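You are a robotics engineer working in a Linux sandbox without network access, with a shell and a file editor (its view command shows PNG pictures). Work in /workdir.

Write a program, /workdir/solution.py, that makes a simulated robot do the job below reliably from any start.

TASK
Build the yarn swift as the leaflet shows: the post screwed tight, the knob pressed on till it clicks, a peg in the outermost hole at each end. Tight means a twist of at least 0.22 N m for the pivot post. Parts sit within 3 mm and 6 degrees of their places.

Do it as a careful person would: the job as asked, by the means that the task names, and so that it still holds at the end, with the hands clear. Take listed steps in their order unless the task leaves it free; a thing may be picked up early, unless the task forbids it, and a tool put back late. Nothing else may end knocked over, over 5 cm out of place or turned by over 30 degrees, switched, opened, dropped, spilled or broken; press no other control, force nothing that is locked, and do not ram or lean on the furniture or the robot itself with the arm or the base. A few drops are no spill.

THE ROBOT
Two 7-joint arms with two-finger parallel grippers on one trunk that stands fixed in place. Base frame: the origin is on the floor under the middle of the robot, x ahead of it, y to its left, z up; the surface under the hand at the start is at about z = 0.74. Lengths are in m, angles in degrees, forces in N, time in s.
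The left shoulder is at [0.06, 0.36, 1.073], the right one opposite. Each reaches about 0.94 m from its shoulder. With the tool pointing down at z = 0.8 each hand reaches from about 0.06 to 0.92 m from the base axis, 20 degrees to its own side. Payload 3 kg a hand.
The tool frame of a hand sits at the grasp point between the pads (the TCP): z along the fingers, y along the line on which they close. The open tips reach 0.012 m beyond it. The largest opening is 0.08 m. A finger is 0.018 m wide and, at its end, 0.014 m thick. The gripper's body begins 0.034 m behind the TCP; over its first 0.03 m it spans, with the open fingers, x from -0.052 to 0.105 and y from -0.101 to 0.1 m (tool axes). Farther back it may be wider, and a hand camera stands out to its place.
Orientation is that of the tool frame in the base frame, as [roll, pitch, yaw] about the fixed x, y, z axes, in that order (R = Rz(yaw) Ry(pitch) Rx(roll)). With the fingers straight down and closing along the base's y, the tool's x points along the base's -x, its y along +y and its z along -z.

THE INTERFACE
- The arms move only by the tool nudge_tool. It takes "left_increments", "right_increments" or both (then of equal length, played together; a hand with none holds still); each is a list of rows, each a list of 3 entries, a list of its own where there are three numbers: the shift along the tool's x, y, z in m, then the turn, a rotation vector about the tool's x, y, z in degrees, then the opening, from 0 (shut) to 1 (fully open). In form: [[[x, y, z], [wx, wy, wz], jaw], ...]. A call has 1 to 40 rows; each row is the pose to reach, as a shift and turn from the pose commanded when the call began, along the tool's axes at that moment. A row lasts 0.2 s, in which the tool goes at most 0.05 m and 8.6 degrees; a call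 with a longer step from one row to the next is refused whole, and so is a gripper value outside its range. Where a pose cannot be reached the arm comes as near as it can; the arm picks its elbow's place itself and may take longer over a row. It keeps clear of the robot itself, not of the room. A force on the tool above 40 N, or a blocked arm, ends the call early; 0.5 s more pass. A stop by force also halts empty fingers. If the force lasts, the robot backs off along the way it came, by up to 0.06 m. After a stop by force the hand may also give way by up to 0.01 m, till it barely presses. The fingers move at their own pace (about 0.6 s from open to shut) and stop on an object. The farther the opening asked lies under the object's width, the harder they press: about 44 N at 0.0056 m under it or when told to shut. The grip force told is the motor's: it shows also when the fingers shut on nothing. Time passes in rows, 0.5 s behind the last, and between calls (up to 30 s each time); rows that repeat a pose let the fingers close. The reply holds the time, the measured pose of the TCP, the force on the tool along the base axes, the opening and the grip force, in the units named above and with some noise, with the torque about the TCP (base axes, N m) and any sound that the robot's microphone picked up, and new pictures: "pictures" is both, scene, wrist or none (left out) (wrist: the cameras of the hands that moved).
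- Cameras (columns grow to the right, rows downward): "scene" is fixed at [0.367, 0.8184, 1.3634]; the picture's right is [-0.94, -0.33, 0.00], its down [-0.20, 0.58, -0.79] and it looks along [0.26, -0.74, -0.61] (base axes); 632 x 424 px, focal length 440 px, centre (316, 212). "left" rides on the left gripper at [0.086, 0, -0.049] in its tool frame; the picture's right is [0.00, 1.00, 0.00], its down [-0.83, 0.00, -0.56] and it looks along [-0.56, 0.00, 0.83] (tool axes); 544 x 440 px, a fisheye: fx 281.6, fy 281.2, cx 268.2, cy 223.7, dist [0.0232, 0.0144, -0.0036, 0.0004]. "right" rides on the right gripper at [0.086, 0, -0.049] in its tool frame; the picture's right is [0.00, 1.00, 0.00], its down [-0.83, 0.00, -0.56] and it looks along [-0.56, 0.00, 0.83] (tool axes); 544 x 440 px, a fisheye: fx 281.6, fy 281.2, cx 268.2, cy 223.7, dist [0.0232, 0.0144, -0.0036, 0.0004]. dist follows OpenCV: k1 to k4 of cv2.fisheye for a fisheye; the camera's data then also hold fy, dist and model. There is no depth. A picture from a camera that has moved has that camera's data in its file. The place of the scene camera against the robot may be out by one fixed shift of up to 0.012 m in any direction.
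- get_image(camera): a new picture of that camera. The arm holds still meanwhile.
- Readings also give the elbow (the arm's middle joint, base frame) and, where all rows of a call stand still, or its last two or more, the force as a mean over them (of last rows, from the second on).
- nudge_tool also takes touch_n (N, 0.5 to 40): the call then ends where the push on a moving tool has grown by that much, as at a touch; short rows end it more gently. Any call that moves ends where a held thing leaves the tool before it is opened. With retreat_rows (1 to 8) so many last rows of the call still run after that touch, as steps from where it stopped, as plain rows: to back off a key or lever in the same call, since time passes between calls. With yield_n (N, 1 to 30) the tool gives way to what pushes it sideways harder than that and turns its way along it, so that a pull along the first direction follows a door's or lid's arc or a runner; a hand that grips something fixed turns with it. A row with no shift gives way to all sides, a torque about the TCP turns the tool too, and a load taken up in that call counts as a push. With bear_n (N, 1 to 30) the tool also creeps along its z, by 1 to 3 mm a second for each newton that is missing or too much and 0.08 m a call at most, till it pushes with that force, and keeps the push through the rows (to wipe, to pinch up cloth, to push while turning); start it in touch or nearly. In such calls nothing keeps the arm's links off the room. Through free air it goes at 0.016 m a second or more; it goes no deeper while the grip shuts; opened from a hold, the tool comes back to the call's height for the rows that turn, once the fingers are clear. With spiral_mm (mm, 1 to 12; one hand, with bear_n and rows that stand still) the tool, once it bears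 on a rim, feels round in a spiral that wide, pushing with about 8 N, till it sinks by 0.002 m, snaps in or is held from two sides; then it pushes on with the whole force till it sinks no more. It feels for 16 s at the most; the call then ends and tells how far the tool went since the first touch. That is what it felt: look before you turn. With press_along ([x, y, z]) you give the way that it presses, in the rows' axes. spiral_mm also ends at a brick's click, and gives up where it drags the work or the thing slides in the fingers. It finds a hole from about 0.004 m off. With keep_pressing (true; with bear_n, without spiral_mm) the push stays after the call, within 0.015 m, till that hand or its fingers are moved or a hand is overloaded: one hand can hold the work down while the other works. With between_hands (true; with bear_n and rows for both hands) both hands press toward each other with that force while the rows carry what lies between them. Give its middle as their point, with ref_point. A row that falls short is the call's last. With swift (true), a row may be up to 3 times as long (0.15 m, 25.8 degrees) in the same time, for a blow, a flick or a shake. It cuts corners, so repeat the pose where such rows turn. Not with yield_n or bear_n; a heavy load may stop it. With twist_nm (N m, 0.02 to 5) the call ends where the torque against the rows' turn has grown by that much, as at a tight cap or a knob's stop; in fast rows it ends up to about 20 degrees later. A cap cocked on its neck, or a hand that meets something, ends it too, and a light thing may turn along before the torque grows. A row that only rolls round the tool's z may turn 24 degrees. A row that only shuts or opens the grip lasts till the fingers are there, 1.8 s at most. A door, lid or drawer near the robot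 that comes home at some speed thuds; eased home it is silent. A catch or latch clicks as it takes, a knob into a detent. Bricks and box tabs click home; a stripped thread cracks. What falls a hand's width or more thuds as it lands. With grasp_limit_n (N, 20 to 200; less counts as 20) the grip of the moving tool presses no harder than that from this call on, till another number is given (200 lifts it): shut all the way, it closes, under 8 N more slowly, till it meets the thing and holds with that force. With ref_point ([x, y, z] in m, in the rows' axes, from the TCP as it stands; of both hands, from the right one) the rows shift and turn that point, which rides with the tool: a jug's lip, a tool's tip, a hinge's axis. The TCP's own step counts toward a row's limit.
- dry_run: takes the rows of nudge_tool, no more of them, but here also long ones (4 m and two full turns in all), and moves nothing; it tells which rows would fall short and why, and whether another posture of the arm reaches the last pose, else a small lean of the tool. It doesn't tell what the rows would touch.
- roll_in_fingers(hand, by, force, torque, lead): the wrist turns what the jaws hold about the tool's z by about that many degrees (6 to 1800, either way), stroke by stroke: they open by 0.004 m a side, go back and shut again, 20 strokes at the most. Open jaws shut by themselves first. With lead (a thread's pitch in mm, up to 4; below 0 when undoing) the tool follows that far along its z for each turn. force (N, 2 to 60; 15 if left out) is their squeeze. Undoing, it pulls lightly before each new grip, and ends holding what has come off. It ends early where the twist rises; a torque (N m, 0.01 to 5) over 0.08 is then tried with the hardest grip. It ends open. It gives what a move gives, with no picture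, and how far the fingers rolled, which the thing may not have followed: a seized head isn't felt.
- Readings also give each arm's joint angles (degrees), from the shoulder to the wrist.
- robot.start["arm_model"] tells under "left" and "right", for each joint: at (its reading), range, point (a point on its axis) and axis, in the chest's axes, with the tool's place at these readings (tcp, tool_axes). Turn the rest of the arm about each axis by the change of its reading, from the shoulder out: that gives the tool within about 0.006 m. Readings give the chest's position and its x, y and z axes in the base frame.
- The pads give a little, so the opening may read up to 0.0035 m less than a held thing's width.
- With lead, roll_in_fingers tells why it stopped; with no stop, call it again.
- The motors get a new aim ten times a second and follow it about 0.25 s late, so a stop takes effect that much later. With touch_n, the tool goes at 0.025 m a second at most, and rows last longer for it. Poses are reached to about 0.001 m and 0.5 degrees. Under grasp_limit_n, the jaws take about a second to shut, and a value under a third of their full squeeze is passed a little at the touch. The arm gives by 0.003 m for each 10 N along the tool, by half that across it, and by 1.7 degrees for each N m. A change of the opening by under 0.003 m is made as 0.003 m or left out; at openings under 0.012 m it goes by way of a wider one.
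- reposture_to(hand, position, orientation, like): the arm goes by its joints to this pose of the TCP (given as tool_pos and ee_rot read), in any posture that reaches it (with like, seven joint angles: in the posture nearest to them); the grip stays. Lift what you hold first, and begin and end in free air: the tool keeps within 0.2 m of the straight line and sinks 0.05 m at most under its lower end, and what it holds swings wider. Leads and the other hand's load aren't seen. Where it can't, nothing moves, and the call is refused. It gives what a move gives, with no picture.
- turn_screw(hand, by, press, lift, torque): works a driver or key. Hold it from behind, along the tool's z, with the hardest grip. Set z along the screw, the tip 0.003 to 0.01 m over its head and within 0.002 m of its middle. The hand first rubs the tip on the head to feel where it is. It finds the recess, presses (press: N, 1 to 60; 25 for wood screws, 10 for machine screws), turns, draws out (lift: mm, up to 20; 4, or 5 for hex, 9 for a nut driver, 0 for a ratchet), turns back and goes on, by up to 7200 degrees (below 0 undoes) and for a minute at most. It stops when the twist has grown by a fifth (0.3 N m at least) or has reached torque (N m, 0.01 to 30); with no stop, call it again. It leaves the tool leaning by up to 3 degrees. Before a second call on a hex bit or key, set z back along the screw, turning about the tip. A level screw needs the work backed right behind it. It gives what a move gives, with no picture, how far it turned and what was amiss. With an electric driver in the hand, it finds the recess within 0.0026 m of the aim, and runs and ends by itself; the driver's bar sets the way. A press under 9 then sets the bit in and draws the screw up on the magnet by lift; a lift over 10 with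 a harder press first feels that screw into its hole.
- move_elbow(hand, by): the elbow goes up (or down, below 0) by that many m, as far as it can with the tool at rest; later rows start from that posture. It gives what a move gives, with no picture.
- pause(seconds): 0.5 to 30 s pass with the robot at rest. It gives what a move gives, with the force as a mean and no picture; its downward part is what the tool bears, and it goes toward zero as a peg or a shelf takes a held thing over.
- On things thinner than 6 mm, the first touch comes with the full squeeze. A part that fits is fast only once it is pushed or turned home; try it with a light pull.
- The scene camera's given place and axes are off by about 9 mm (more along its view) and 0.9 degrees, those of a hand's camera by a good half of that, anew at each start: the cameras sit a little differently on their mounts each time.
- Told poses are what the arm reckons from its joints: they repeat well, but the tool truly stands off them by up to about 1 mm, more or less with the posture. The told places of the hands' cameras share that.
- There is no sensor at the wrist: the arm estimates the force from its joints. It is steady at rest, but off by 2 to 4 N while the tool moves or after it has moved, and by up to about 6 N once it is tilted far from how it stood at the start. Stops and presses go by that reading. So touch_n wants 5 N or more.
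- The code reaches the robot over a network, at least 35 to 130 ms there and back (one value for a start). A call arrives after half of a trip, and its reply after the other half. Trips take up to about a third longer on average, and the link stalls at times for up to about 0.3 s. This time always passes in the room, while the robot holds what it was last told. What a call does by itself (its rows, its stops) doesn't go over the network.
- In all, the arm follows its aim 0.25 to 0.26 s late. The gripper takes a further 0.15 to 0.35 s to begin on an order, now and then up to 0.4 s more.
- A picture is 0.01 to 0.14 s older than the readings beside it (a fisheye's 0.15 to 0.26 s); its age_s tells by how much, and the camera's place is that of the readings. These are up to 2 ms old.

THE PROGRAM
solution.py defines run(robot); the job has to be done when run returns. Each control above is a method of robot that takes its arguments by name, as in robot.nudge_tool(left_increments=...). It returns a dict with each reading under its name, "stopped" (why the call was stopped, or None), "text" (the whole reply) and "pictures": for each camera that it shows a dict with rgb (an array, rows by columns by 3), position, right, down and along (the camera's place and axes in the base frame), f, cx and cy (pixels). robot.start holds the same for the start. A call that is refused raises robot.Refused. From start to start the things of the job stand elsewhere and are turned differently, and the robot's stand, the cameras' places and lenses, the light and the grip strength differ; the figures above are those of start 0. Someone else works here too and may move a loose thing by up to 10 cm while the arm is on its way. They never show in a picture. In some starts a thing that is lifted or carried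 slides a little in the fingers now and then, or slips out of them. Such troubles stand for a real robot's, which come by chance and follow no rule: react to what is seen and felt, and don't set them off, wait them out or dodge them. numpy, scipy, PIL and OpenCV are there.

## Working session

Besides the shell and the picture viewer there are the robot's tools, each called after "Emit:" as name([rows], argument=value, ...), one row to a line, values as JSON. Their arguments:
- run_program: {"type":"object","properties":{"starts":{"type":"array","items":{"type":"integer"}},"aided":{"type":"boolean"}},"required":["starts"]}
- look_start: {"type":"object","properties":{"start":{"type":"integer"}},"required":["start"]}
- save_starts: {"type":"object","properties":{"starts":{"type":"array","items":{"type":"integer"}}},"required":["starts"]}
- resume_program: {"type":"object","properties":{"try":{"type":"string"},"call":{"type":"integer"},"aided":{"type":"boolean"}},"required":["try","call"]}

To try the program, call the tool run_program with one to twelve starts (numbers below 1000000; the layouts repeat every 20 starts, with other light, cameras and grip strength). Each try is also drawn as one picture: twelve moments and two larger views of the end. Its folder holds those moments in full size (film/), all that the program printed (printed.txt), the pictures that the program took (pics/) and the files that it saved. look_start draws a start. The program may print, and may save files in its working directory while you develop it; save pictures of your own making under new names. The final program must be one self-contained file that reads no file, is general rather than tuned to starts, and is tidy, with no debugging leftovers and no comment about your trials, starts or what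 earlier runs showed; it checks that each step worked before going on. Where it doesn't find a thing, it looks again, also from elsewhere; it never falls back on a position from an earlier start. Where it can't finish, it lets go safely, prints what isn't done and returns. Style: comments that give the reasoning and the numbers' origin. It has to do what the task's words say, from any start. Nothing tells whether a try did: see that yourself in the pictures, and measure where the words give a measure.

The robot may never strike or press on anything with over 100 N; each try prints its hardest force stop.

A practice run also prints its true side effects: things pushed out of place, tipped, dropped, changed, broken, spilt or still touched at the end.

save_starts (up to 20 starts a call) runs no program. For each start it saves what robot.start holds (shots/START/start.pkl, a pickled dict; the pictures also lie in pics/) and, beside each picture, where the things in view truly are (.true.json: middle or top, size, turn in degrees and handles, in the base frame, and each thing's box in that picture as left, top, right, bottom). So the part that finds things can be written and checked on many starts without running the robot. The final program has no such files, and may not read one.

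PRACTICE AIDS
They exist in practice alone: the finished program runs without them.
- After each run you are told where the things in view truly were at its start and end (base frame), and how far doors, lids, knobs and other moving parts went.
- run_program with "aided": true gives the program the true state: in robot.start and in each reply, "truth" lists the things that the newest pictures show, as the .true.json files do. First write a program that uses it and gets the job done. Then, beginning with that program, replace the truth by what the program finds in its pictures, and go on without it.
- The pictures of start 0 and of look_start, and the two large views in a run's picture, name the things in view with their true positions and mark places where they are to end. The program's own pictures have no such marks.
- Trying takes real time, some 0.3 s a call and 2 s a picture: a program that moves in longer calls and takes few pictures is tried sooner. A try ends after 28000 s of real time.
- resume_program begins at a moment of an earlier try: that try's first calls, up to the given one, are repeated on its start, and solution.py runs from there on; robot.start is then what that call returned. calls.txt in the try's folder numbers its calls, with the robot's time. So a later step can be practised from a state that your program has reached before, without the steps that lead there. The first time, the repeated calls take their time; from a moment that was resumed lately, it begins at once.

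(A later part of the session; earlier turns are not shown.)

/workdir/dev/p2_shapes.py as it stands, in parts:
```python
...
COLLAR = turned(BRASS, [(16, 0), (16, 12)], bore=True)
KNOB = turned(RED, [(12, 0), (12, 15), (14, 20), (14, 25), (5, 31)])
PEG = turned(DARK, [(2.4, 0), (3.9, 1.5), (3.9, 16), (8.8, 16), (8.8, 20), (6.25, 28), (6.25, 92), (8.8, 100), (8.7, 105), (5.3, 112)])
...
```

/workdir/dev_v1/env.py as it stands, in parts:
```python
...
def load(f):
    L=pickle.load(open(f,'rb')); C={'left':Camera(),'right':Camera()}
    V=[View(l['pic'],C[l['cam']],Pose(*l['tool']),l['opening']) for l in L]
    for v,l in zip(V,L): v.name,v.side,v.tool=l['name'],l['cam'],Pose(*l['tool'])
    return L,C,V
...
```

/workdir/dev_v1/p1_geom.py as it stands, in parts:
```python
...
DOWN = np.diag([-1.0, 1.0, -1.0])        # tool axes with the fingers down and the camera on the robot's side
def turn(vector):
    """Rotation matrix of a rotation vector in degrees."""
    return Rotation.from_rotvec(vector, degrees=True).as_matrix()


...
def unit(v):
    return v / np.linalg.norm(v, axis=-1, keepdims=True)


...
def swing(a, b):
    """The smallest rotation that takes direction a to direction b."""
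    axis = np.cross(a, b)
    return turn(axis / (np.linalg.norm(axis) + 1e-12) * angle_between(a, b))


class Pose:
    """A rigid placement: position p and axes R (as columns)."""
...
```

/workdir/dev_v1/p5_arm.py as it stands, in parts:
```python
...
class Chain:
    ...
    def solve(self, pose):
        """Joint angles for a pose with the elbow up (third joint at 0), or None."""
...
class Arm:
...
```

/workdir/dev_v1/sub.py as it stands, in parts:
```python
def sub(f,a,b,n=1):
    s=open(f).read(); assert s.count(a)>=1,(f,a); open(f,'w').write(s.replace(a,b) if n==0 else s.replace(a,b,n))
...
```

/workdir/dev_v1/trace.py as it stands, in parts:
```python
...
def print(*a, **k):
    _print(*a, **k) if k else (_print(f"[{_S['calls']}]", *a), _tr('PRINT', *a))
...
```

```bash
cd /workdir && cat dev/p7_job.py dev/trace.py
```

```text
# ----------------------------------------------------------------------------- the swift

FOOT_TOP = TABLE_Z + RUBBER_FEET + STUD_BAR.height
THREAD = 5 * MM            # the post stands this high on the stud before it is turned: four turns of an M8 thread
AXLE = 8 * MM
TIGHT = 0.3                # N m: the 0.22 asked for, and a margin for the reading's noise
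RESTS = {STUD_BAR: 23 * MM, CROSS_FOOT: 23 * MM, LOWER_ARM: 31 * MM, UPPER_ARM: 31 * MM,       # over the table, as laid out
         POST: 5 * MM, COLLAR: 5 * MM, KNOB: 5 * MM, PEG: 7 * MM}
SPINNING = LOWER_ARM, UPPER_ARM, PEG
# Where each part sits, counted from the top of the foot, and how far above that it first meets the stud, axle or hole.
SEATS = {STUD_BAR: flat((0, 0, 0)), CROSS_FOOT: flat((0, 0, 0), 90), POST: flat(THREAD * Z), COLLAR: flat(50 * MM * Z),
         LOWER_ARM: flat(80 * MM * Z), UPPER_ARM: flat(80 * MM * Z, 90), KNOB: flat(81.5 * MM * Z)}
PEG_SEATS = [flat(ARM_HOLES[-1] * level(yaw) + 64 * MM * Z) for yaw in (0, 90, 180, 270)]
ENTRY = {CROSS_FOOT: 24 * MM, POST: 14 * MM - THREAD, COLLAR: 44 * MM, LOWER_ARM: 32 * MM, UPPER_ARM: 23 * MM,
         KNOB: 12.5 * MM, PEG: 16 * MM}


class Builder(Bench):
    def __init__(self, robot):
        self.stud_bar, self.cross_foot = Part(STUD_BAR, name="studded bar"), Part(CROSS_FOOT, name="cross foot")
        self.lower_arm, self.upper_arm = Part(LOWER_ARM, name="lower arm"), Part(UPPER_ARM, name="upper arm")
        self.post, self.collar, self.knob = Part(POST, name="post"), Part(COLLAR, name="collar"), Part(KNOB, name="knob")
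        self.pegs = [Part(PEG, name="peg") for _ in PEG_SEATS]
        self.leaflet = Part(LEAFLET)
        super().__init__(robot, [self.stud_bar, self.cross_foot, self.upper_arm, self.lower_arm, self.knob, self.post,
                                 self.collar, *self.pegs, Part(PEG_TRAY), Part(ARM_TRAY), self.leaflet])
        self.built = {}        # the parts that are in place, with their seats
        self.centre, self.foot_yaw, self.arm_yaw = None, 0.0, 0.0

    # ---- knowing where things are

    def place(self, shape, seat):
        return flat(self.centre, self.arm_yaw if shape in SPINNING else self.foot_yaw) @ seat

    def arrange(self, centre):
        """Stands the model of what is built upright at that point."""
        self.centre = np.array([centre[0], centre[1], FOOT_TOP])
        if self.lower_arm not in self.built:
            self.arm_yaw = self.foot_yaw
        for part, seat in self.built.items():
            part.pose = self.place(part.shape, seat)

    def track_foot(self, views, moves=(Pose(),)):
        foot = [part for part in self.built if part.shape not in SPINNING]
        if not best_fit(foot, moves, views, STANDING, self.present(), frame=Pose(self.centre)):
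            raise Setback("the foot is not where it was")
        self.foot_yaw = heading(self.stud_bar.pose.R[:, 0])
        self.arrange(self.stud_bar.pose.p)

    def track_arms(self, views, yaws=(0,)):
        top = [part for part in self.built if part.shape not in (STUD_BAR, CROSS_FOOT)]
        moves = [Pose().turned(turn(yaw * Z), self.centre) for yaw in yaws]
        if not best_fit(top, moves, views, (2, 2, 0.7, 0.2, 0.2, 4), self.present(), frame=Pose(self.lower_arm.pose.p)):
            raise Setback("the arms are not where they were")
        self.arm_yaw = heading(self.lower_arm.pose.R[:, 0])
        self.arrange(self.lower_arm.pose.p)

    def track(self, views):
        """Brings up to date what the next part goes on: the foot stands loose, and the arms spin."""
        if self.lower_arm in self.built:
            self.track_arms(views, (0, 4, -4))
        else:
            self.track_foot(views)

    def overview(self, attempt):
        """Views of the whole table; each new attempt takes them from other directions."""
        views = []
        for arm in self.arms:
            arm.width = FULL_OPENING
            for x, y in (0.45, 0.22), (0.72, 0.06), (0.72, 0.42), (0.46, 0.56):
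                self.travel(arm, Pose([x, arm.sign * y, OVERVIEW_Z], tool_axes((0, 25, -25)[attempt % 3], -12)))
                views.append(arm.view())
        return views

    def identify(self, views):
        """Finds everything afresh."""
        search = Search(views)
        self.table = cv2.distanceTransform(search.table, cv2.DIST_L2, 5) * CELL
        self.leaflet.pose = next((pose for _, pose in search.candidates(LEAFLET_FOOT, attitudes([0], range(-60, 61, 3)), 1)), None)
        loose = {thing: thing.pose for thing in self.things if thing not in self.built and thing is not self.leaflet}
        for thing in loose:
            thing.pose = None
        if self.built:
            shifts = [flat(pose.p, heading(pose.R[:, 0])).at_height(FOOT_TOP) @ self.stud_bar.pose.inverse()
                      for _, pose in search.candidates(STUD_BAR, LAID_OUT[STUD_BAR], 3)]
            self.track_foot(views, [Pose()] + shifts)
            if self.lower_arm in self.built:
                self.track_arms(views, sorted(range(-180, 180, 6), key=abs))
            for part in self.built:
                search.know(part)
        for thing, last_pose in loose.items():
            thing.pose = search.find(thing.shape)
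            if not thing.pose and last_pose:          # it may be stuck half way on, in no pose that the search knows
                thing.pose = last_pose
                if not settle(thing, views, search.known) or thing.support < 0.75:
                    thing.pose = None
            if thing.pose:
                search.know(thing)
        for twins in (self.stud_bar, self.cross_foot), (self.lower_arm, self.upper_arm):
            if views[0].camera.calibrated and all(part in loose and part.pose for part in twins):
                search.tell_apart(*twins)

    def survey(self, attempt):
        views = self.overview(attempt)
        self.identify(views)
        if not views[0].camera.calibrated:
            self.calibrate(views)

    def calibrate(self, views):
        """A camera may sit a centimetre off its stated place. Views of the same parts from several sides show how."""
        parts = [part for part in self.present(self.leaflet) if part.shape.colour is not BLUE]
        if len(parts) < 4:
            raise Setback("the parts were not found")
        for arm in self.arms:
            for y in 0, 0.35:
                target = min((part.pose.p for part in parts), key=lambda p: np.hypot(p[0] - 0.5, p[1] - arm.sign * y))
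                views += self.look(arm, target, [60 * arm.sign], 65) + self.look(arm, target, [0], 52, 0.16)
                views += self.look(arm, target, [-70 * arm.sign])
        for reaches in (14, 14, 10, 6, 4, 3), (5, 4, 3, 2.5):
            for arm in self.arms:
                parts = [part for part in self.present(self.leaflet) if part.shape.colour is not BLUE]
                fit(parts, [view for view in views if view.camera is arm.camera], LOOSE, reaches=reaches, camera=arm.camera)
                # The views fix the camera's height least well; the things' known heights over the table do that.
                too_high = np.median([part.pose.p[2] - TABLE_Z - RESTS[part.shape] for part in sorted(parts, key=lambda part: -part.support)[:7]])
                arm.camera.mount = arm.camera.mount.shifted(np.clip(too_high, -3 * MM, 3 * MM) * FINGERS_IN_CAMERA)
                arm.camera.calibrated = True
            self.identify(views)

    def need(self, *parts):
        for part in parts:
            if not part.pose:
                raise Setback(f"the {part.name} was not found")

    # ---- the steps

    def suits(self, site):
        """Whether the swift can be built there: in easy reach of both hands, and with room for feet, arms and fingers."""
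        reach = [np.linalg.norm((site.p - arm.chain.points[0])[:2]) for arm in self.arms]
        feet = variants(STUD_BAR, site)[:1] + [site @ SEATS[CROSS_FOOT]]
        cloud = self.cloud(self.stud_bar, self.cross_foot, self.post)
        return (max(reach) < 0.72        # a leaning hand reaches 0.885 m, and the farthest peg is 0.165 m beyond the post
                and all(self.on_table(foot(STUD_BAR.skin[::7]), 0.01) and gap(CROSS_FOOT.boxes, foot, cloud) > 0.012
                        and gap(LOWER_ARM.boxes, foot @ SEATS[LOWER_ARM], cloud) > 0.025 for foot in feet))

    def make_foot(self):
        self.built = {}
        self.need(self.stud_bar, self.cross_foot)
        bar = self.stud_bar
        crossed = np.linalg.norm(bar.pose.p - self.cross_foot.pose.p) < 0.03
        if not crossed and not self.suits(flat(bar.pose.p, heading(bar.pose.R[:, 0]))):
            site = next((spot for spot in self.free_spots(bar, 0.028)
                         if all(self.suits(spot.shifted(4 * MM * d)) for d in (X, -X, Y, -Y))), None)
            if site:
                self.set_down(self.pick(bar, site), [site])
        self.built = {bar: SEATS[STUD_BAR]}
        self.foot_yaw = heading(bar.pose.R[:, 0])
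        self.arrange(bar.pose.p)
        try:
            self.add(self.cross_foot)
        except Setback:
            self.built = {}        # till they are joined, the two bars have to be told apart again
            raise

    def sits(self, part, seat, views):
        """Whether the views show the part in its seat, well within the 3 mm and 6 degrees allowed."""
        self.track(views)
        goal = self.place(part.shape, seat)
        seen = Part(part.shape, goal)
        fit([seen], views, (2, 2, 2, 3, 3, 3), self.present(part))
        off = goal.inverse() @ seen.pose
        return seen.support > 0.6 and np.linalg.norm(off.p) < 2.5 * MM and angle_between(off.R[:, 2], Z) < 4.5

    def add(self, part, seat=None):
        """Puts a part in its seat, unless it is there already, and checks that it sits."""
        seat = seat or SEATS[part.shape]
        self.need(part)
        goal = self.place(part.shape, seat)
        arm = self.nearest_arm(goal.p)
        there = np.linalg.norm(part.pose.p - goal.p) < 6 * MM and self.sits(part, seat, self.look(arm, goal.p, (-45, 45), 45))
        if not there:
            arm = self.pick(part, goal)
            self.insert(arm, seat)
            self.let_go(arm)
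            if not (self.sits(part, seat, [arm.view()]) or self.sits(part, seat, self.look(arm, goal.p, (-45, 45), 45))):
                raise Setback(f"the {part.name} does not sit")
        self.built[part] = seat
        self.arrange(self.centre)

    def line_up(self, arm, seat, above, aside=0.0):
        """Holds the part over its seat and looks at both, so that the camera's errors cancel. Gives the hand's final pose."""
        def hand():
            tool = self.hand_for(arm, self.place(arm.held.shape, seat))
            if not tool:
                raise Setback(f"the {arm.held.name} cannot be put on as it is held")
            return tool

        tool = hand()
        self.travel(arm, tool.raised(ENTRY[arm.held.shape] + above).shifted(aside * tool.R[:, 1]))
        view = arm.view()
        self.check_grip(arm, view)
        self.track([view])
        return hand()

    def insert(self, arm, seat):
        part, entry = arm.held, ENTRY[arm.held.shape]
        for feel in 0 * X, X, -X, Y, -Y:        # the chamfers catch 2.5 mm; if the part does not go on, try that much aside
            tool = self.line_up(arm, seat, 0.025, 0.04 if part.shape in BARS else 0)      # a bar hides what is under it
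            tool = tool.shifted(2 * MM * feel)
            arm.move(tool.at_height(max(arm.aim.p[2], tool.p[2] + entry + 0.02)), tool.raised(entry + 3 * MM), step=0.012)
            if part.shape is PEG:      # a push on an arm's end levers the knob off, so the peg falls its last 3 mm
                home = self.sink(arm, tool.raised(3 * MM), give=1.5 * MM) < 2 * MM
            else:
                home = self.sink(arm, tool.raised(-MM)) < 5 * MM
            if home:
                return
            arm.move(tool.raised(entry + 0.02), step=6 * MM)
        raise Setback(f"the {part.name} would not go on")

    def post_hand(self, height, lean, sweep, *touched):
        """The arm and pose (from the post's foot) with the least strain all through a clockwise turn by `sweep`."""
        cloud, foot = self.cloud(self.post, *touched), flat(self.post.pose.p)
        yaws = range(-180, 180, 15)
        options = []
        for arm in self.arms:
            strains = [strain(arm, foot @ Pose(height * Z, tool_axes(yaw, lean)), POST.width + 2 * FINGER_ROOM, cloud) for yaw in yaws]
            options += [(max(strains[i - k] for k in range(sweep // 15 + 1)), arm, yaw) for i, yaw in enumerate(yaws)]
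        cost, arm, yaw = min(options, key=lambda option: option[0])
        if cost == np.inf:
            raise Setback("no hand can get at the post")
        return arm, Pose(height * Z, tool_axes(yaw, lean))

    def reach_post(self, arm, grip, width):
        arm.width = width + 2 * FINGER_ROOM
        self.travel(arm, grip.shifted(self.post.pose.p + HOVER * Z))
        self.track([arm.view()])
        self.reach_down(arm, grip.shifted(self.post.pose.p))

    def post_rise(self, arm):
        """How high the post stands over the foot, seen from low down."""
        views = self.look(arm, self.centre + 0.03 * Z, (-40, 40), 35, 0.2)
        self.track_foot(views)
        fit([self.stud_bar, self.cross_foot], views, (1, 1, 2, 0.3, 0.3, 1), self.present(), frame=Pose(self.centre))
        if fit([self.post], views, (1, 1, 4, 1, 1, 1), self.present()) < SEEN:
            raise Setback("the post does not show on the foot")
        rise = self.post.pose.p[2] - self.stud_bar.pose.p[2]
        self.built[self.post] = flat(np.clip(rise, 0, THREAD) * Z)
        self.arrange(self.centre)
        return rise

    def twist(self, arm, thickness, sweep, step, torque):
        """One clockwise stroke at the post. Tells whether it met that torque."""
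        arm.jaws(0)
        if abs(arm.opening - thickness) > 4 * MM:
            raise Setback("the fingers missed the post")
        arm.follow([arm.aim.raised(-k * MM) for k in (1.5, 3, 4.5)])        # some 10 N, which keep the loose foot from spinning
        stopped = arm.follow([arm.aim.turned(turn(-a * Z), arm.aim.p) for a in np.arange(0, sweep, step) + step], twist_nm=torque)
        self.release(arm)
        return "torque" in (stopped or "")

    def run_post_down(self):
        """Spins the post down by its axle."""
        for _ in range(4):
            arm, grip = self.post_hand(70 * MM, 0, 150)
            self.reach_post(arm, grip, AXLE)
            start = arm.aim
            for _ in range(11):
                if self.twist(arm, AXLE, 150, 7.5, TIGHT / 2):
                    break
                arm.move(start)
            self.let_go(arm)
            if self.post_rise(arm) < 0.9 * MM:
                return
        raise Setback("the post does not go down")

    def tighten_post(self):
        """The thin axle slips in the fingers at 0.2 N m, so a leaning hand takes the wood."""
        stops = 0
        for _ in range(8):
            arm, grip = self.post_hand(32 * MM, -45, 60)
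            self.reach_post(arm, grip, POST.width)
            stops += self.twist(arm, POST.width, 60, 1.5, TIGHT)
            self.let_go(arm)
            if stops == 2:         # once more than needed, as one stop could be the reading's noise
                if self.post_rise(arm) > 1.5 * MM:
                    raise Setback("the post is tight but not down")
                self.built[self.post] = flat((0, 0, 0))
                return self.arrange(self.centre)
        raise Setback("the post does not get tight")

    def press_knob(self):
        """With the shut fingertips, under which the knob can stand straight; between the pads it would swivel and jam."""
        if self.knob_is_fast():
            return
        arm, touch = self.post_hand(SEATS[KNOB].p[2] + KNOB.height + TIP, 0, 0, self.knob)
        self.travel(arm, touch.shifted(self.centre + 0.04 * Z))
        if not self.sits(self.knob, SEATS[KNOB], [arm.view()]):
            raise Setback("the knob is not on the axle")
        arm.jaws(0)
        arm.move(touch.shifted(self.centre + 4 * MM * Z), step=8 * MM)
        before = arm.force
        while not self.knob_is_fast() and np.linalg.norm(arm.force - before) < 31 and arm.aim.p[2] > FOOT_TOP + touch.p[2] - 0.02:
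            arm.follow([arm.aim.raised(-2 * MM)] * 2)       # about 5 N a step; push fits take up to 25 N, and 40 N stop the arm
        arm.move(arm.aim.raised(HOVER), step=8 * MM)
        if not self.knob_is_fast():
            raise Setback("the knob did not click")

    def knob_is_fast(self):
        """It snaps as it goes on and pops as it comes off."""
        heard = " ".join(self.sounds)
        return heard.rfind("snap") > heard.rfind("pop")

    def add_peg(self):
        """The farthest free hole first, so that the hand need not reach over pegs."""
        loose = [peg for peg in self.pegs if peg not in self.built and peg.pose]
        if not loose:
            raise Setback("no loose peg was found")
        free = [seat for seat in PEG_SEATS if seat not in self.built.values()]
        for peg, seat in product(loose, free):
            if np.linalg.norm(peg.pose.p - self.place(PEG, seat).p) < 0.025:       # left there by the last attempt
                return self.add(peg, seat)
        shoulder = self.nearest_arm(loose[0].pose.p).chain.points[0]
        seat = max(free, key=lambda seat: np.linalg.norm(self.place(PEG, seat).p - shoulder))
        return self.add(min(loose, key=lambda peg: self.choose_grip(peg, self.place(PEG, seat))[0]), seat)

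    # ---- the job

    def free_hands(self):
        """After a setback: puts down what is still held and backs off."""
        for arm in self.arms:
            if arm.held:
                arm.jaws(0)
                if arm.opening > 2 * MM:
                    arm.move(arm.aim.raised(0.05), step=0.01)
                    self.set_aside(arm)
                arm.held = None
            if arm.pose.p[2] < OVERVIEW_Z - HOVER:
                self.let_go(arm)

    def build(self):
        """Does the leaflet's steps in order. Gives those that are not done."""
        steps = [("crossing the foot bars", self.make_foot), ("standing the post on the stud", partial(self.add, self.post)),
                 ("screwing the post down", self.run_post_down), ("tightening the post", self.tighten_post)]
        steps += [(f"putting on the {part.name}", partial(self.add, part)) for part in (self.collar, self.lower_arm, self.upper_arm, self.knob)]
        steps += [("pressing the knob on", self.press_knob)]
        steps += [(f"putting in peg {k + 1}", self.add_peg) for k in range(len(self.pegs))]
        steps += [("checking the knob", self.press_knob)]
        attempt = 0
        while steps and attempt < 6:
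            try:
                if attempt or self.table is None:
                    self.free_hands()
                    self.survey(attempt)
                steps[0][1]()
                steps, attempt = steps[1:], 0
            except (Setback, self.robot.Refused) as trouble:
                print(f"{steps[0][0]}: {trouble}")
                attempt += 1
        return [name for name, _ in steps]


def run(robot):
    builder = Builder(robot)
    undone = builder.build()
    try:
        if undone:
            builder.free_hands()
        for arm in builder.arms:
            builder.park(arm)
    except (Setback, robot.Refused) as trouble:
        print(f"clearing the hands: {trouble}")
    print("Not done: " + "; ".join(undone) if undone else "The swift is built.")


# ---- dev tracing (not part of the final program)
import pickle, time, traceback, inspect as _insp
np.set_printoptions(precision=1, suppress=True, linewidth=200)
_tf = open('trace.txt', 'w'); _S = dict(t=0, calls=0, views=[], fits=[], truth=None)
_NAMES = {id(v): k for k, v in list(globals().items()) if isinstance(v, Shape)}
def _tr(*a): print(f"[{_S['calls']} t{_S['t']:.0f} c{time.process_time():.0f}]", *a, file=_tf, flush=True)
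def _ps(p): return f"{p.p*1000} y{heading(p.R[:,0]):.1f} up{np.degrees(p.R[:2,2])}" if p else 'None'
_print = print
def print(*a, **k):
    _print(*a, **k) if k else (_print(f"[{_S['calls']}]", *a), _tr('PRINT', *a))
class _Robot:
    def __init__(s, r): s.r = r; s.start = r.start; s.Refused = r.Refused
    def __getattr__(s, n):
        def call(**k):
            rep = getattr(s.r, n)(**k); _S['calls'] += 1; _S['t'] = rep.get('t') or _S['t']
            if n == 'get_image': _S['truth'] = rep.get('truth'); _S['pic'] = rep['pictures'][k['camera']]
            else:
                extra = [l for l in rep['text'].split('\n') if not l.startswith(('left_', 'right_', 'chest', 't:', 'left joints', 'right joints'))]
                if extra or rep['stopped']: _tr(n, extra, rep['stopped'])
            return rep
        return call
_view = Arm.view
def view(self):
    v = _view(self); v.id = len(_S['views']); p = dict(_S['pic']); p['rgb'] = cv2.imencode('.jpg', p['rgb'], [1, 97, cv2.IMWRITE_JPEG_SAMPLING_FACTOR, cv2.IMWRITE_JPEG_SAMPLING_FACTOR_444])[1]
    _S['views'].append(dict(cam=self.side, pic=p, truth=_S['truth'], tool=(self.pose.p, self.pose.R), opening=self.opening, call=_S['calls']))
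    return v
Arm.view = view
_best_fit, _fit = best_fit, fit
def _log(parts, views, res):
    who = [f.function for f in _insp.stack()[2:5]]
    if 'find' in who or 'tell_apart' in who or who[0] == 'best_fit': return
    _S['fits'].append(dict(who=who, views=[v.id for v in views], parts=[(_NAMES[id(p.shape)], p.pose.p, p.pose.R) for p in parts]))
    _tr(f"fit#{len(_S['fits'])-1}", '<'.join(who[:2]), [v.id for v in views][-3:], res if isinstance(res, bool) else round(res, 2), _NAMES[id(parts[0].shape)], _ps(parts[0].pose), ' '.join(f'{p.support:.2f}' for p in parts))
def best_fit(parts, moves, views, *a, **k):
    r = _best_fit(parts, moves, views, *a, **k); _log(parts, views, r); return r
def fit(parts, views, *a, **k):
    r = _fit(parts, views, *a, **k); _log(parts, views, r); return r
def _after(cls, name, say):
    f = getattr(cls, name)
    def g(self, *a, **k):
        r = f(self, *a, **k); _tr(name, say(self, r, *a)); return r
    setattr(cls, name, g)
_after(Bench, 'choose_grip', lambda s, r, part, *a: f"{part.name} cost {r[0]:.1f} " + (f"{r[1].side} {_ps(r[2].pose)} firm {r[2].firm}" if r[1] else ''))
_after(Bench, 'take', lambda s, r, arm, part, tool, *a: f"{part.name} at {_ps(tool)} opening {arm.opening*1000:.1f} grip {_ps(arm.grip)} j {arm.joints}")
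_after(Bench, 'reach_down', lambda s, r, arm, tool: f"err {(arm.pose.p-tool.p)*1000}")
_after(Bench, 'check_grip', lambda s, r, arm, *a: f"opening {arm.opening*1000:.1f} grip {_ps(arm.grip)}")
_after(Bench, 'sink', lambda s, r, arm, tool: f"short {r*1000:.1f} lag {arm.lag*1000:.1f} err {(arm.pose.p-tool.p)[:2]*1000} {_ps(arm.pose)} j {arm.joints} F {arm.force}")
_after(Builder, 'twist', lambda s, r, arm, *a: f'{r} {_ps(arm.pose)}')
_after(Builder, 'post_rise', lambda s, r, *a: f"{r*1000:.2f}")
_after(Builder, 'sits', lambda s, r, part, seat, *a: f"{part.name} {r} goal {_ps(s.place(part.shape, seat))}")
_after(Builder, 'identify', lambda s, r, *a: ''.join(f"\n     {_NAMES[id(t.shape)]} {_ps(t.pose)}" for t in s.things))
_after(Builder, 'calibrate', lambda s, r, *a: [(a.camera.mount.p*1000, turn_vector(a.camera.mount.R)) for a in s.arms])
_init = Builder.__init__
def _new(self, robot): _init(self, robot); _S['b'] = self
Builder.__init__ = _new
_run = run
def run(robot):
    try: _run(_Robot(robot))
    except Exception: _tr(traceback.format_exc()); raise
    finally:
        b = _S['b']
        pickle.dump(dict(views=_S['views'], fits=_S['fits'], cams={a.side: (a.camera.mount.p, a.camera.mount.R, a.camera.tint) for a in b.arms}), open('log.pkl', 'wb'))
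```

```bash
cd /workdir && cat dev/sub.py dev/t15.py dev/runlib.py dev/show.py dev/env.py; ls runs | tail -30
```

```text
def sub(f,a,b,n=1):
    s=open(f).read(); assert s.count(a)>=1,(f,a); open(f,'w').write(s.replace(a,b) if n==0 else s.replace(a,b,n))
def cut(f,a,b,new):
    s=open(f).read(); i=s.index(a); j=s.index(b,i) if b else len(s); open(f,'w').write(s[:i]+new+s[j:])
G,S,F,D,A,B,J=['/workdir/dev/'+n for n in 'p1_geom.py p2_shapes.py p3_fit.py p4_find.py p5_arm.py p6_bench.py p7_job.py'.split()]
TR='/workdir/dev/trace.py'
# in-hand fit harness
exec(open('/workdir/dev/runlib.py').read())
exec(open('/workdir/dev/cmp.py').read().split('\n',3)[3].split('lim=')[0])
rng=np.random.default_rng(0); SL=float(os.environ.get('SLIDE',0)); only=os.environ.get('ONLY'); exec(os.environ.get('EX',''))
E={}; ims=[]
class B(Bench):
    def __init__(s): s.things=[]
for d in sys.argv[1:]:
    r=Run(d)
    for i,f in enumerate(r.fits):
        if f['who'][0]!='check_grip': continue
        part=r.parts(i)[0]; n=part.name
        if only and n not in only: continue
        v=r.view(f['views'][0]); c=part.pose(MID[n]*MM*Z); T=[t for t in v.truth if t['name']==NM[n]]
        if not T: continue
        t=min(T,key=lambda t:np.linalg.norm(c-t['centre']))
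        if t['tilt']!=(180 if n=='UPPER_ARM' else 0) or np.linalg.norm(c-t['centre'])>.02: continue
        true=flat(np.array(t['centre'])-MID[n]*MM*Z,heading(part.pose.R[:,0]))
        part.pose=true.shifted(v.tool.R@(rng.normal(size=3)*[.6,.3,.6]+rng.uniform(-1,1,3)*[SL,0,SL*.6])*MM)
        class arm: held=part; pose=v.tool
        try: B().check_grip(arm,v)
        except Setback: print('lost',d,i)
        e=(part.pose.p-true.p)@v.tool.R*1000; tilt=angle_between(part.pose.R[:,2],Z)
        E.setdefault(n,[]).append([*e,tilt,part.support*10,part.detail*10])
        if np.linalg.norm(e)>2.5: print(d,i,n,e,round(tilt),round(part.support,2),round(part.detail,2)); ims.append(label(overlay(v,[part],2,(120,170,420,440)),f'{d[-2:]}:{i}'))
for k in E: e=np.array(E[k]); print(k,len(e),e.mean(0),e.std(0))
if ims: save(ims[:6])
exec(open('/workdir/dev/env.py').read())
np.set_printoptions(precision=1)
class Run:
    def __init__(s,d):
        s.d=d=d if os.path.isdir(d) else glob.glob(f'/workdir/runs/{d}*')[0] if '_' in d else sorted(glob.glob(f'/workdir/runs/*start{d}/log.pkl'))[-1][:-8]
        s.L=L=pickle.load(open(d+'/log.pkl','rb')); s.C={}; s.fits=L['fits']
        for k,(p,R,t) in L['cams'].items():
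            c=s.C[k]=Camera(); c.mount,c.tint,c.calibrated=Pose(p,R),t,True
    def view(s,i):
        l=s.L['views'][i]; pic=dict(l['pic']); pic['rgb']=cv2.imdecode(pic['rgb'],1)
        v=View(pic,s.C[l['cam']],Pose(*l['tool']),l['opening']); v.tool=Pose(*l['tool']); v.id=i; v.opening=l['opening']
        t=l['truth']; v.truth=t['things'] if isinstance(t,dict) else t
        return v
    def parts(s,i): return [Part(globals()[n],Pose(p,R),n) for n,p,R in s.fits[i]['parts']]
def label(im,t):
    im=np.ascontiguousarray(im); cv2.putText(im,str(t),(4,16),0,.55,(255,255,255),2); return im
def save(ims,cols=3,f='/workdir/v/s.png'):
    h=max(i.shape[0] for i in ims); w=max(i.shape[1] for i in ims); cols=min(cols,len(ims))
    out=np.zeros((-(-len(ims)//cols)*h,cols*w,3),np.uint8)
    for k,i in enumerate(ims): out[k//cols*h:k//cols*h+i.shape[0],k%cols*w:k%cols*w+i.shape[1]]=i
    cv2.imwrite(f,out[...,::-1])
# show.py start:fit start:vN ...
exec(open('/workdir/dev/runlib.py').read())
ims=[]; sc=float(os.environ.get('SC',1))
for a in sys.argv[1:]:
    d,i=a.split(':'); r=Run(d)
    for i in i.split(','):
        if i[0]=='v': ims.append(label(overlay(r.view(int(i[1:])),[],sc),d+':'+i))
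        else: ims.append(label(overlay(r.view(r.fits[int(i)]['views'][-1]),r.parts(int(i)),sc),d+':'+i))
save(ims,int(os.environ.get('COLS',3)))
import glob,os,time
for f in sorted(glob.glob('/workdir/dev/p[0-9]_*.py'))+['/workdir/dev/dbg.py']:
    exec(compile(open(f).read(),f,'exec'))
def things_of(L):
    T=[]
    for l in L:
        tr=l['truth']; tr=tr['things'] if isinstance(tr,dict) else tr
        for t in tr:
            if not any(u['name']==t['name'] and np.allclose(u['centre'],t['centre'],atol=.003) for u in T): T.append(t)
    return T
DATA=sorted(glob.glob('/workdir/data/s*.pkl'))
def load(f):
    L=pickle.load(open(f,'rb')); C={'left':Camera(),'right':Camera()}
    V=[View(l['pic'],C[l['cam']],Pose(*l['tool']),l['opening']) for l in L]
    for v,l in zip(V,L): v.name,v.side,v.tool=l['name'],l['cam'],Pose(*l['tool'])
    return L,C,V
def tray_part(t):
    c=[*t['centre'][:2],.74]
    return Part(ARM_TRAY,flat(c,t['yaw']+90)) if 'arm tray' in t['name'] else Part(PEG_TRAY,flat(c,t['yaw']+90))
def load_cal(f):
    M=pickle.load(open('/workdir/data/mounts.pk','rb'))
    L=pickle.load(open(f,'rb')); C={'left':Camera(),'right':Camera()}
    for s in C: C[s].mount=Pose(*M[f,s]); C[s].calibrated=True
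    V=[View(l['pic'],C[l['cam']],Pose(*l['tool']),l['opening']) for l in L]
    for v,l in zip(V,L): v.name,v.side,v.tool=l['name'],l['cam'],Pose(*l['tool'])
    return L,C,V
003_start2
004_start2
005_start5
006_start5
007_start5
008_start5
009_start5
010_start5
011_start5
013_start20
015_start5
016_start25
017_start25
018_start25
019_start25
021_start40
021_start41
021_start42
021_start44
021_start47
021_start48
021_start49
021_start50
021_start51
021_start57
021_start58
021_start59
022_start42
023_start42
024_start42
```

```bash
cd /workdir && for P in "[(12,0),(12,15),(14,20),(13.2,26),(7.5,31)]" "[(11.7,0),(11.7,15),(13.7,20),(13.2,26),(7.5,31)]" "[(11.7,0),(11.7,15),(13.7,20),(13.2,25),(7,31)]" "[(11.5,0),(11.5,15),(13.5,20),(13.5,24),(11,29),(7,31)]" "[(12,0),(12,15),(14,20),(14,25),(7.5,32)]"; do echo $P; EX="KNOB=turned(RED,$P)" ONLY=KNOB python dev/t15.py runs/021_* 2>&1 | tail -3; done; grep -o '"name": "[^"]*knob[^}]*}' shots/0/pics/*scene*.true.json | head -2; python - <<'E'
import json,glob
d=json.load(open(glob.glob('/workdir/shots/0/pics/*scene*.true.json')[0]))
T=d['things'] if isinstance(d,dict) else d
for t in T: print({k:v for k,v in t.items() if k!='box'})
E
```

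```text
[(12,0),(12,15),(14,20),(13.2,26),(7.5,31)]
KNOB 12 [-0.8  0.  -0.2  1.4  9.8  9.8] [0.4 0.6 0.4 1.  0.3 0.3]
[(11.7,0),(11.7,15),(13.7,20),(13.2,26),(7.5,31)]
KNOB 12 [ 0.2  0.  -0.5  0.7  9.7  9.7] [0.4 0.6 0.4 0.4 0.4 0.4]
[(11.7,0),(11.7,15),(13.7,20),(13.2,25),(7,31)]
KNOB 12 [ 0.8  0.  -1.   1.1  9.6  9.6] [0.4 0.6 0.4 1.  0.3 0.3]
[(11.5,0),(11.5,15),(13.5,20),(13.5,24),(11,29),(7,31)]
KNOB 12 [ 0.1  0.1 -1.1  9.1  9.1  9.1] [0.7 0.6 0.8 3.5 0.1 0.1]
[(12,0),(12,15),(14,20),(14,25),(7.5,32)]
runs/021_start58 69 KNOB [-2.4 -0.3  0.9] 1 1.0 1.0
runs/021_start59 69 KNOB [-2.5 -0.3  0.6] 4 0.94 0.94
KNOB 12 [-1.8  0.   0.9  1.9  9.6  9.6] [0.4 0.6 0.3 1.6 0.3 0.3]
"name": "axle knob", "centre": [0.499, -0.246, 0.76], "size": [0.028, 0.028, 0.031], "yaw": -97.0, "tilt": 0, "foot_top_z": [0.745, 0.776], "box": [404, 137, 415, 151]}
{'name': 'studded foot bar', 'centre': [0.704, 0.068, 0.758], 'size': [0.242, 0.036, 0.037], 'yaw': -109.0, 'tilt': 0, 'foot_top_z': [0.74, 0.777]}
{'name': 'cross foot', 'centre': [0.64, 0.278, 0.76], 'size': [0.242, 0.036, 0.023], 'yaw': -25.0, 'tilt': 6, 'foot_top_z': [0.739, 0.78]}
{'name': 'bearing collar', 'centre': [0.507, -0.187, 0.751], 'size': [0.032, 0.032, 0.012], 'yaw': -97.0, 'tilt': 0, 'foot_top_z': [0.745, 0.757]}
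{'name': 'notched arm', 'centre': [0.726, 0.469, 0.762], 'size': [0.36, 0.03, 0.018], 'yaw': -8.0, 'tilt': 0, 'foot_top_z': [0.753, 0.771]}
{'name': 'notched arm', 'centre': [0.717, 0.402, 0.762], 'size': [0.36, 0.03, 0.018], 'yaw': -8.0, 'tilt': 180, 'foot_top_z': [0.753, 0.771]}
{'name': 'yarn peg', 'centre': [0.657, -0.199, 0.803], 'size': [0.018, 0.018, 0.112], 'yaw': -97.0, 'tilt': 0, 'foot_top_z': [0.747, 0.859]}
{'name': 'yarn peg', 'centre': [0.651, -0.243, 0.803], 'size': [0.018, 0.018, 0.112], 'yaw': -97.0, 'tilt': 0, 'foot_top_z': [0.747, 0.859]}
{'name': 'yarn peg', 'centre': [0.645, -0.288, 0.803], 'size': [0.018, 0.018, 0.112], 'yaw': -97.0, 'tilt': 0, 'foot_top_z': [0.747, 0.859]}
{'name': 'yarn peg', 'centre': [0.639, -0.333, 0.803], 'size': [0.018, 0.018, 0.112], 'yaw': -97.0, 'tilt': 0, 'foot_top_z': [0.747, 0.859]}
{'name': 'pivot post', 'centre': [0.556, -0.314, 0.792], 'size': [0.034, 0.034, 0.094], 'yaw': -97.0, 'tilt': 0, 'foot_top_z': [0.745, 0.839]}
{'name': 'axle knob', 'centre': [0.499, -0.246, 0.76], 'size': [0.028, 0.028, 0.031], 'yaw': -97.0, 'tilt': 0, 'foot_top_z': [0.745, 0.776]}
{'name': 'blue peg tray', 'centre': [0.569, -0.255, 0.751], 'size': [0.23, 0.25, 0.023], 'yaw': -97.0, 'tilt': 0, 'foot_top_z': [0.74, 0.763]}
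{'name': 'blue arm tray', 'centre': [0.716, 0.398, 0.746], 'size': [0.23, 0.38, 0.013], 'yaw': -98.0, 'tilt': 0, 'foot_top_z': [0.74, 0.753]}
```

```bash
cd /workdir && python - <<'E'
exec(open('dev/sub.py').read())
sub(S,"[(12, 0), (12, 15), (14, 20), (14, 25), (5, 31)]","[(11.7, 0), (11.7, 15), (13.7, 20), (13.2, 26), (7.7, 31)]")
E
ls dev; tail -45 solution.py; cat runs/024_start42/printed.txt | cut -c1-220 | head -60
```

```text
cmp.py
dbg.py
e1.py
e10.py
e2.py
e3.py
e4.py
e5.py
e6.py
e7.py
e8.py
e9.py
env.py
lay.py
lib0.py
mk.sh
mont.py
p1_geom.py
p2_shapes.py
p3_fit.py
p4_find.py
p5_arm.py
p6_bench.py
p7_job.py
runlib.py
show.py
sub.py
t10.py
t11.py
t12.py
t13.py
t14.py
t15.py
t2.py
t3.py
t4.py
t5.py
t6.py
t7.py
t8.py
t9.py
t_meas.py
trace.py
            self.aim = self.pose if stopped else poses[k:k + 40][-1]
            if stopped:
                return stopped
        return None

    def move(self, *poses, step=STEP):
        """Goes through the poses in free air."""
        stopped = self.follow([pose for a, b in zip((self.aim,) + poses, poses) for pose in self.way(a, b, step)] + [poses[-1]])
        miss = self.aim.inverse() @ self.pose
        if stopped or np.linalg.norm(miss.p) > 4 * MM or np.linalg.norm(turn_vector(miss.R)) > 3:
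            self.aim = self.pose
            raise Setback(f"the {self.side} hand did not get to its place ({stopped or 'it fell short'})")
        self.aim = self.aim @ Pose(0.3 * miss.p, turn(0.3 * turn_vector(miss.R)))     # lest rounding add up

    def jaws(self, width, **options):
        self.width = min(width, FULL_OPENING)
        self.follow([self.aim] * 2, **options)

    def view(self):
        return View(self.listen(self.robot.get_image(camera=self.side))["pictures"][self.side], self.camera, self.pose, self.opening)

def run(robot):
    np.set_printoptions(precision=2, suppress=True)
    a = Arm(robot, 'left', [])
    def tr():
        t = robot.get_image(camera='left')['truth']; t = t['things'] if isinstance(t, dict) else t
        t = {x['name']: x for x in t}
        print('   post', t['pivot post']['centre'], t['pivot post']['yaw'], t['studded foot bar']['yaw'] if 'studded foot bar' in t else None); return np.array(t['pivot post']['centre'])
    old = a.note
    def note(r):
        a.T = np.array(r['left_wrist_torque']); return old(r)
    a.note = note
    def still(n):
        a.follow([a.aim]*4); return f"{n} Tz {a.T[2]:.3f} F {a.force}"
    c = tr(); r = Arm(robot, 'right', []); r.move(r.aim.at_height(1.06), Pose([.42, -.46, 1.06], DOWN))
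    tool = Pose([c[0], c[1], .795], tool_axes(60, -45)); a.width = .046; a.move(tool.raised(.2), tool.raised(.05))
    for closed in 0, 1:
        a.move(tool.raised(.03)); a.move(tool, step=.005)
        if closed: a.jaws(0)
        a.follow([a.aim.raised(-k * MM) for k in (2, 4, 6)]); print(still('pressed'))
        for k in range(12 if closed else 6):
            a.follow([a.aim.turned(turn(-x * Z), a.aim.p) for x in (1.25, 2.5)]); t = a.T[2]
            print(f'{t:.2f}', still(''), f'{heading(a.pose.R[:,1]) - heading(a.aim.R[:,1]):.2f}', end='')
            tr() if closed else print()
    a.jaws(.046); print(still('opened')); tr()
   post [0.569, 0.022, 0.81] -53.0 -107.0
pressed Tz -0.270 F [ 2.1 -2.  -0.4]
-0.24  Tz -0.240 F [ 1.3 -1.5 -0.1] 0.20
-0.23  Tz -0.230 F [-0.5 -2.4 -0.7] 0.20
-0.25  Tz -0.260 F [ 0.4 -1.2 -1.1] 0.17
-0.29  Tz -0.290 F [ 1.  -1.8 -0.3] 0.17
-0.21  Tz -0.200 F [ 0.  -0.6 -0.7] 0.03
-0.16  Tz -0.090 F [-0.4 -1.2 -0.8] 0.10
pressed Tz -0.260 F [-3.3  0.1 13.2]
0.06  Tz -0.290 F [-5.5  1.8 14.9] 0.38   post [0.569, 0.022, 0.81] -55.0 -107.0
0.06  Tz 0.050 F [-5.3  2.1 15. ] 0.75   post [0.57, 0.022, 0.81] -57.0 -107.0
0.25  Tz 0.270 F [-4.5  0.8 14.5] 0.75   post [0.57, 0.022, 0.81] -60.0 -107.0
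0.40  Tz 0.180 F [-1.3  0.1 12.6] 0.95   post [0.571, 0.022, 0.81] -62.0 -108.0
0.59  Tz 0.410 F [-1.8 -1.  11.5] 1.22   post [0.571, 0.022, 0.81] -64.0 -108.0
0.54  Tz 0.530 F [-1.   0.1 11. ] 1.35   post [0.571, 0.022, 0.81] -66.0 -108.0
0.73  Tz 0.350 F [ 0.5 -1.   9.5] 1.19   post [0.572, 0.022, 0.81] -68.0 -109.0
0.65  Tz -0.010 F [ 0.9  0.1 11.5] 1.22   post [0.572, 0.022, 0.81] -70.0 -109.0
0.27  Tz 0.500 F [ 0.9  0.4 10.3] 0.98   post [0.572, 0.022, 0.81] -72.0 -111.0
0.43  Tz 0.330 F [ 3.2 -0.6  9.6] 1.49   post [0.572, 0.022, 0.81] -73.0 -111.0
0.33  Tz 0.380 F [ 3.7 -0.6  8.1] 1.26   post [0.572, 0.022, 0.81] -74.0 -112.0
0.34  Tz 0.160 F [ 5.9 -0.9  9.5] 0.99   post [0.572, 0.022, 0.81] -75.0 -113.0
opened Tz -0.170 F [ 1.  -2.  -1.8]
   post [0.572, 0.022, 0.81] -75.0 -113.0
```

```bash
cd /workdir && grep -h -m3 -A1 "nudge_tool \[" runs/021_start51/trace.txt | cut -c1-400; echo; grep -h "reach" runs/021_start44/trace.txt | grep -v reach_down | head -3 | cut -c1-400; echo; grep -v "^     " runs/021_start49/trace.txt | sed -n 7,22p | cut -c1-260; cat runs/021_*/trace.txt | grep -o "nudge_tool \[.*" | sed 's/[0-9.]\+/N/g' | cut -c1-200 | sort | uniq -c | sort -rn | head
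```

```text
[55 t151 c76] nudge_tool ["stopped in row 10 (left hand): the force on the tool changed by as much as was asked; the commanded pose now lies on the row's line, as far along as the tool got"] stopped in row 10 (left hand): the force on the tool changed by as much as was asked; the commanded pose now lies on the row's line, as far along as the tool got
[55 t151 c76] PRINT crossing the foot bars: a finger met something on the way down
--
[75 t207 c97] nudge_tool ['left hand out of reach, approached as far as the arm can: row 15 (row 15: the arm is stretched; short by 0.018 m and 3.0 degrees)'] None
[75 t207 c97] PRINT crossing the foot bars: the left hand did not get to its place (it fell short)
--
[94 t258 c116] nudge_tool ['left hand out of reach, approached as far as the arm can: row 15 (row 15: the arm is stretched; short by 0.018 m and 3.0 degrees)'] None
[94 t258 c116] PRINT crossing the foot bars: the left hand did not get to its place (it fell short)

[256 t572 c115] nudge_tool ['left hand out of reach, approached as far as the arm can: row 17 (row 17: the arm is stretched; short by 0.017 m and 3.0 degrees)'] None
[275 t624 c131] nudge_tool ['left hand out of reach, approached as far as the arm can: row 17 (row 17: the arm is stretched; short by 0.017 m and 3.0 degrees)'] None
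[295 t677 c149] nudge_tool ['left hand out of reach, approached as far as the arm can: row 18 (row 18: the arm is stretched; short by 0.016 m and 3.0 degrees)'] None

[45 t106 c76] identify 
[45 t106 c76] calibrate [(array([-3.6, -4.9, -4.7]), array([-0.2,  0.5,  0.1])), (array([-1.7, -2.1,  1.5]), array([ 0.1, -0.2,  0.3]))]
[51 t152 c76] fit#4 settle<pick [20, 21] True CROSS_FOOT [458.  302.7 775.3] y20.7 up[-0.  0.] 0.99
[51 t152 c76] choose_grip cross foot cost 0.6 left [33.  0. -5.] y180.0 up[0. 0.] firm True
[53 t155 c76] fit#5 pick<add [22] True CROSS_FOOT [457.7 303.  775.6] y20.7 up[-0.1 -0. ] 1.00
[55 t160 c76] reach_down err [ 0.5  0.2 -0.1]
[57 t164 c76] take cross foot at [488.5 314.7 770.6] y-159.3 up[0. 0.] opening 35.7 grip [33.5 -0.  -5.1] y180.0 up[-0.1 -0.1] j [-14.9  17.1  17.1 148.9 -19.1  15.3  40.6]
[58 t165 c77] nudge_tool ['stopped in row 6 (left hand): the held thing left the tool; the commanded pose is now the measured one'] stopped in row 6 (left hand): the held thing left the tool; the commanded pose is now the measured one
[58 t165 c77] PRINT crossing the foot bars: the left hand did not get to its place (stopped in row 6 (left hand): the held thing left the tool; the commanded pose is now the measured one)
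[78 t198 c97] identify 
[83 t229 c97] fit#6 settle<pick [31, 32] True CROSS_FOOT [475.  257.2 758.8] y16.8 up[ 0.  -0.5] 0.71
[83 t229 c106] choose_grip cross foot cost 14.3 left [33.   0.   8.5] y180.0 up[0. 0.] firm False
[85 t242 c107] fit#7 pick<add [33] True CROSS_FOOT [470.3 255.8 759.2] y16.9 up[ 0.1 -0.5] 0.71
[87 t246 c107] reach_down err [0.  0.2 0.1]
[89 t250 c107] take cross foot at [501.9 265.4 767.7] y-163.1 up[-0.  0.] opening 35.5 grip [33.1 -0.2  8.6] y179.7 up[-0.1 -0. ] j [-14.9  20.6  22.4 144.4 -25.9  18.1  47.6]
[95 t263 c111] sink short 0.3 lag 0.3 err [0.1 0.2] [582.9 183.6 769.9] y-103.1 up[-0.1  0. ] j [  6.2  32.6  11.  124.6 -14.5  24.  105.7] F [ 0.  -0.3 -0.3]
     54 nudge_tool ['stopped in row N (right hand): the torque grew by the amount asked; the commanded pose is now the measured one'] stopped in row N (right hand): the torque grew by the amount asked; the co
     38 nudge_tool ['stopped in row N (left hand): the torque grew by the amount asked; the commanded pose is now the measured one'] stopped in row N (left hand): the torque grew by the amount asked; the comm
     11 nudge_tool ['left hand out of reach, approached as far as the arm can: row N (row N: the arm is stretched; short by N m and N degrees)'] None
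      8 nudge_tool ['heard: snap'] None
      1 nudge_tool ['stopped in row N (left hand): the held thing left the tool; the commanded pose is now the measured one'] stopped in row N (left hand): the held thing left the tool; the commanded pose is 
      1 nudge_tool ['heard: pop'] None
      1 nudge_tool ["stopped in row N (left hand): the force on the tool changed by as much as was asked; the commanded pose now lies on the row's line, as far along as the tool got"] stopped in row N (left h
```

```bash
cd /workdir
cat > dev/t17.py <<'E'
exec(open('/workdir/dev/env.py').read())
np.set_printoptions(precision=0,suppress=True)
class R: start=pickle.load(open('/workdir/shots/0/start.pkl','rb'))
L,Rr=[Arm(R,s,[]) for s in ('left','right')]
print(L.chain.limits.T)
def spare(a,p):
    j=a.chain.solve(p)
    return (-90,None) if j is None else (np.minimum(j-a.chain.limits[:,0],a.chain.limits[:,1]-j).min(),j)
for x,z in ((.45,1.1),(.55,1.1)):
  for a in (L,Rr):
    for name,d in (('side',-a.sign*Y),('45down',unit(-a.sign*Y-Z)),('45fwd',unit(-a.sign*Y+X))):
        for spin in (0,90,180,270):
            p=Pose([x,0,z],swing(-Z,d)@turn(spin*Z)@DOWN)
            s,j=spare(a,p)
            if a is L or name=='side': print(x,a.side,name,'cam',p.R[:,0].round(1)*10,round(s),j)
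E
python dev/t17.py
```

```text
[[-164.  -99. -164.    6. -164.  -33. -209.]
 [ 164.   99.  164.  174.  164.  179.  119.]]
0.45 left side cam [-10.   0.   0.] 30 [ 25.  -6.   0. 144. 109.  74. -50.]
0.45 left side cam [-0. -0. 10.] 30 [ 25.  -6.   0. 144. 109.  74.  40.]
0.45 left side cam [10. -0.  0.] -11 [ 25.  -6.   0. 144. 109.  74. 130.]
0.45 left side cam [  0.   0. -10.] 30 [  25.   -6.    0.  144.  109.   74. -140.]
0.45 left 45down cam [-10.   0.   0.] 37 [ 36. -13.   0. 137.  59.  42.  -5.]
0.45 left 45down cam [-0. -7.  7.] 34 [ 36. -13.   0. 137.  59.  42.  85.]
0.45 left 45down cam [10. -0.  0.] 24 [  36.  -13.    0.  137.   59.   42. -185.]
0.45 left 45down cam [ 0.  7. -7.] 37 [ 36. -13.   0. 137.  59.  42. -95.]
0.45 left 45fwd cam [-5. -5. -7.] -43 [ 41.  13.   0. 153.  -4. -76.  46.]
0.45 left 45fwd cam [-5. -5.  7.] -43 [  41.   12.    0.  153.   -4.  -76. -224.]
0.45 left 45fwd cam [5. 5. 7.] -43 [  41.   13.    0.  153.   -4.  -76. -134.]
0.45 left 45fwd cam [ 5.  5. -7.] -43 [ 41.  13.   0. 153.  -4. -76. -44.]
0.45 right side cam [-10.   0.   0.] 30 [ 25.  -6.   0. 144. 109.  74. -50.]
0.45 right side cam [ -0.  -0. -10.] 30 [  25.   -6.    0.  144.  109.   74. -140.]
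0.45 right side cam [10. -0. -0.] -11 [ 25.  -6.   0. 144. 109.  74. 130.]
0.45 right side cam [ 0.  0. 10.] 30 [ 25.  -6.   0. 144. 109.  74.  40.]
0.55 left side cam [-10.   0.   0.] 47 [ 20.   8.   0. 127. 104.  76. -46.]
0.55 left side cam [-0. -0. 10.] 47 [ 20.   8.   0. 127. 104.  76.  44.]
0.55 left side cam [10. -0.  0.] -15 [ 20.   8.   0. 127. 104.  76. 134.]
0.55 left side cam [  0.   0. -10.] 47 [  20.    8.    0.  127.  104.   76. -136.]
0.55 left 45down cam [-10.   0.   0.] 53 [ 29.   1.   0. 121.  56.  48.  -7.]
0.55 left 45down cam [-0. -7.  7.] 36 [ 29.   1.   0. 121.  56.  48.  83.]
0.55 left 45down cam [10. -0.  0.] 22 [  29.    1.    0.  121.   56.   48. -187.]
0.55 left 45down cam [ 0.  7. -7.] 53 [ 29.   1.   0. 121.  56.  48. -97.]
0.55 left 45fwd cam [-5. -5. -7.] -1 [  34.   -3.    0.  137.  165.   45. -124.]
0.55 left 45fwd cam [-5. -5.  7.] -1 [ 34.  -3.   0. 137. 165.  45. -34.]
0.55 left 45fwd cam [5. 5. 7.] -1 [ 34.  -3.   0. 137. 165.  45.  56.]
0.55 left 45fwd cam [ 5.  5. -7.] -5 [  34.   -3.    0.  137.  165.   45. -214.]
0.55 right side cam [-10.   0.   0.] 47 [ 20.   8.   0. 127. 104.  76. -46.]
0.55 right side cam [ -0.  -0. -10.] 47 [  20.    8.    0.  127.  104.   76. -136.]
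0.55 right side cam [10. -0. -0.] -15 [ 20.   8.   0. 127. 104.  76. 134.]
0.55 right side cam [ 0.  0. 10.] 47 [ 20.   8.   0. 127. 104.  76.  44.]
```

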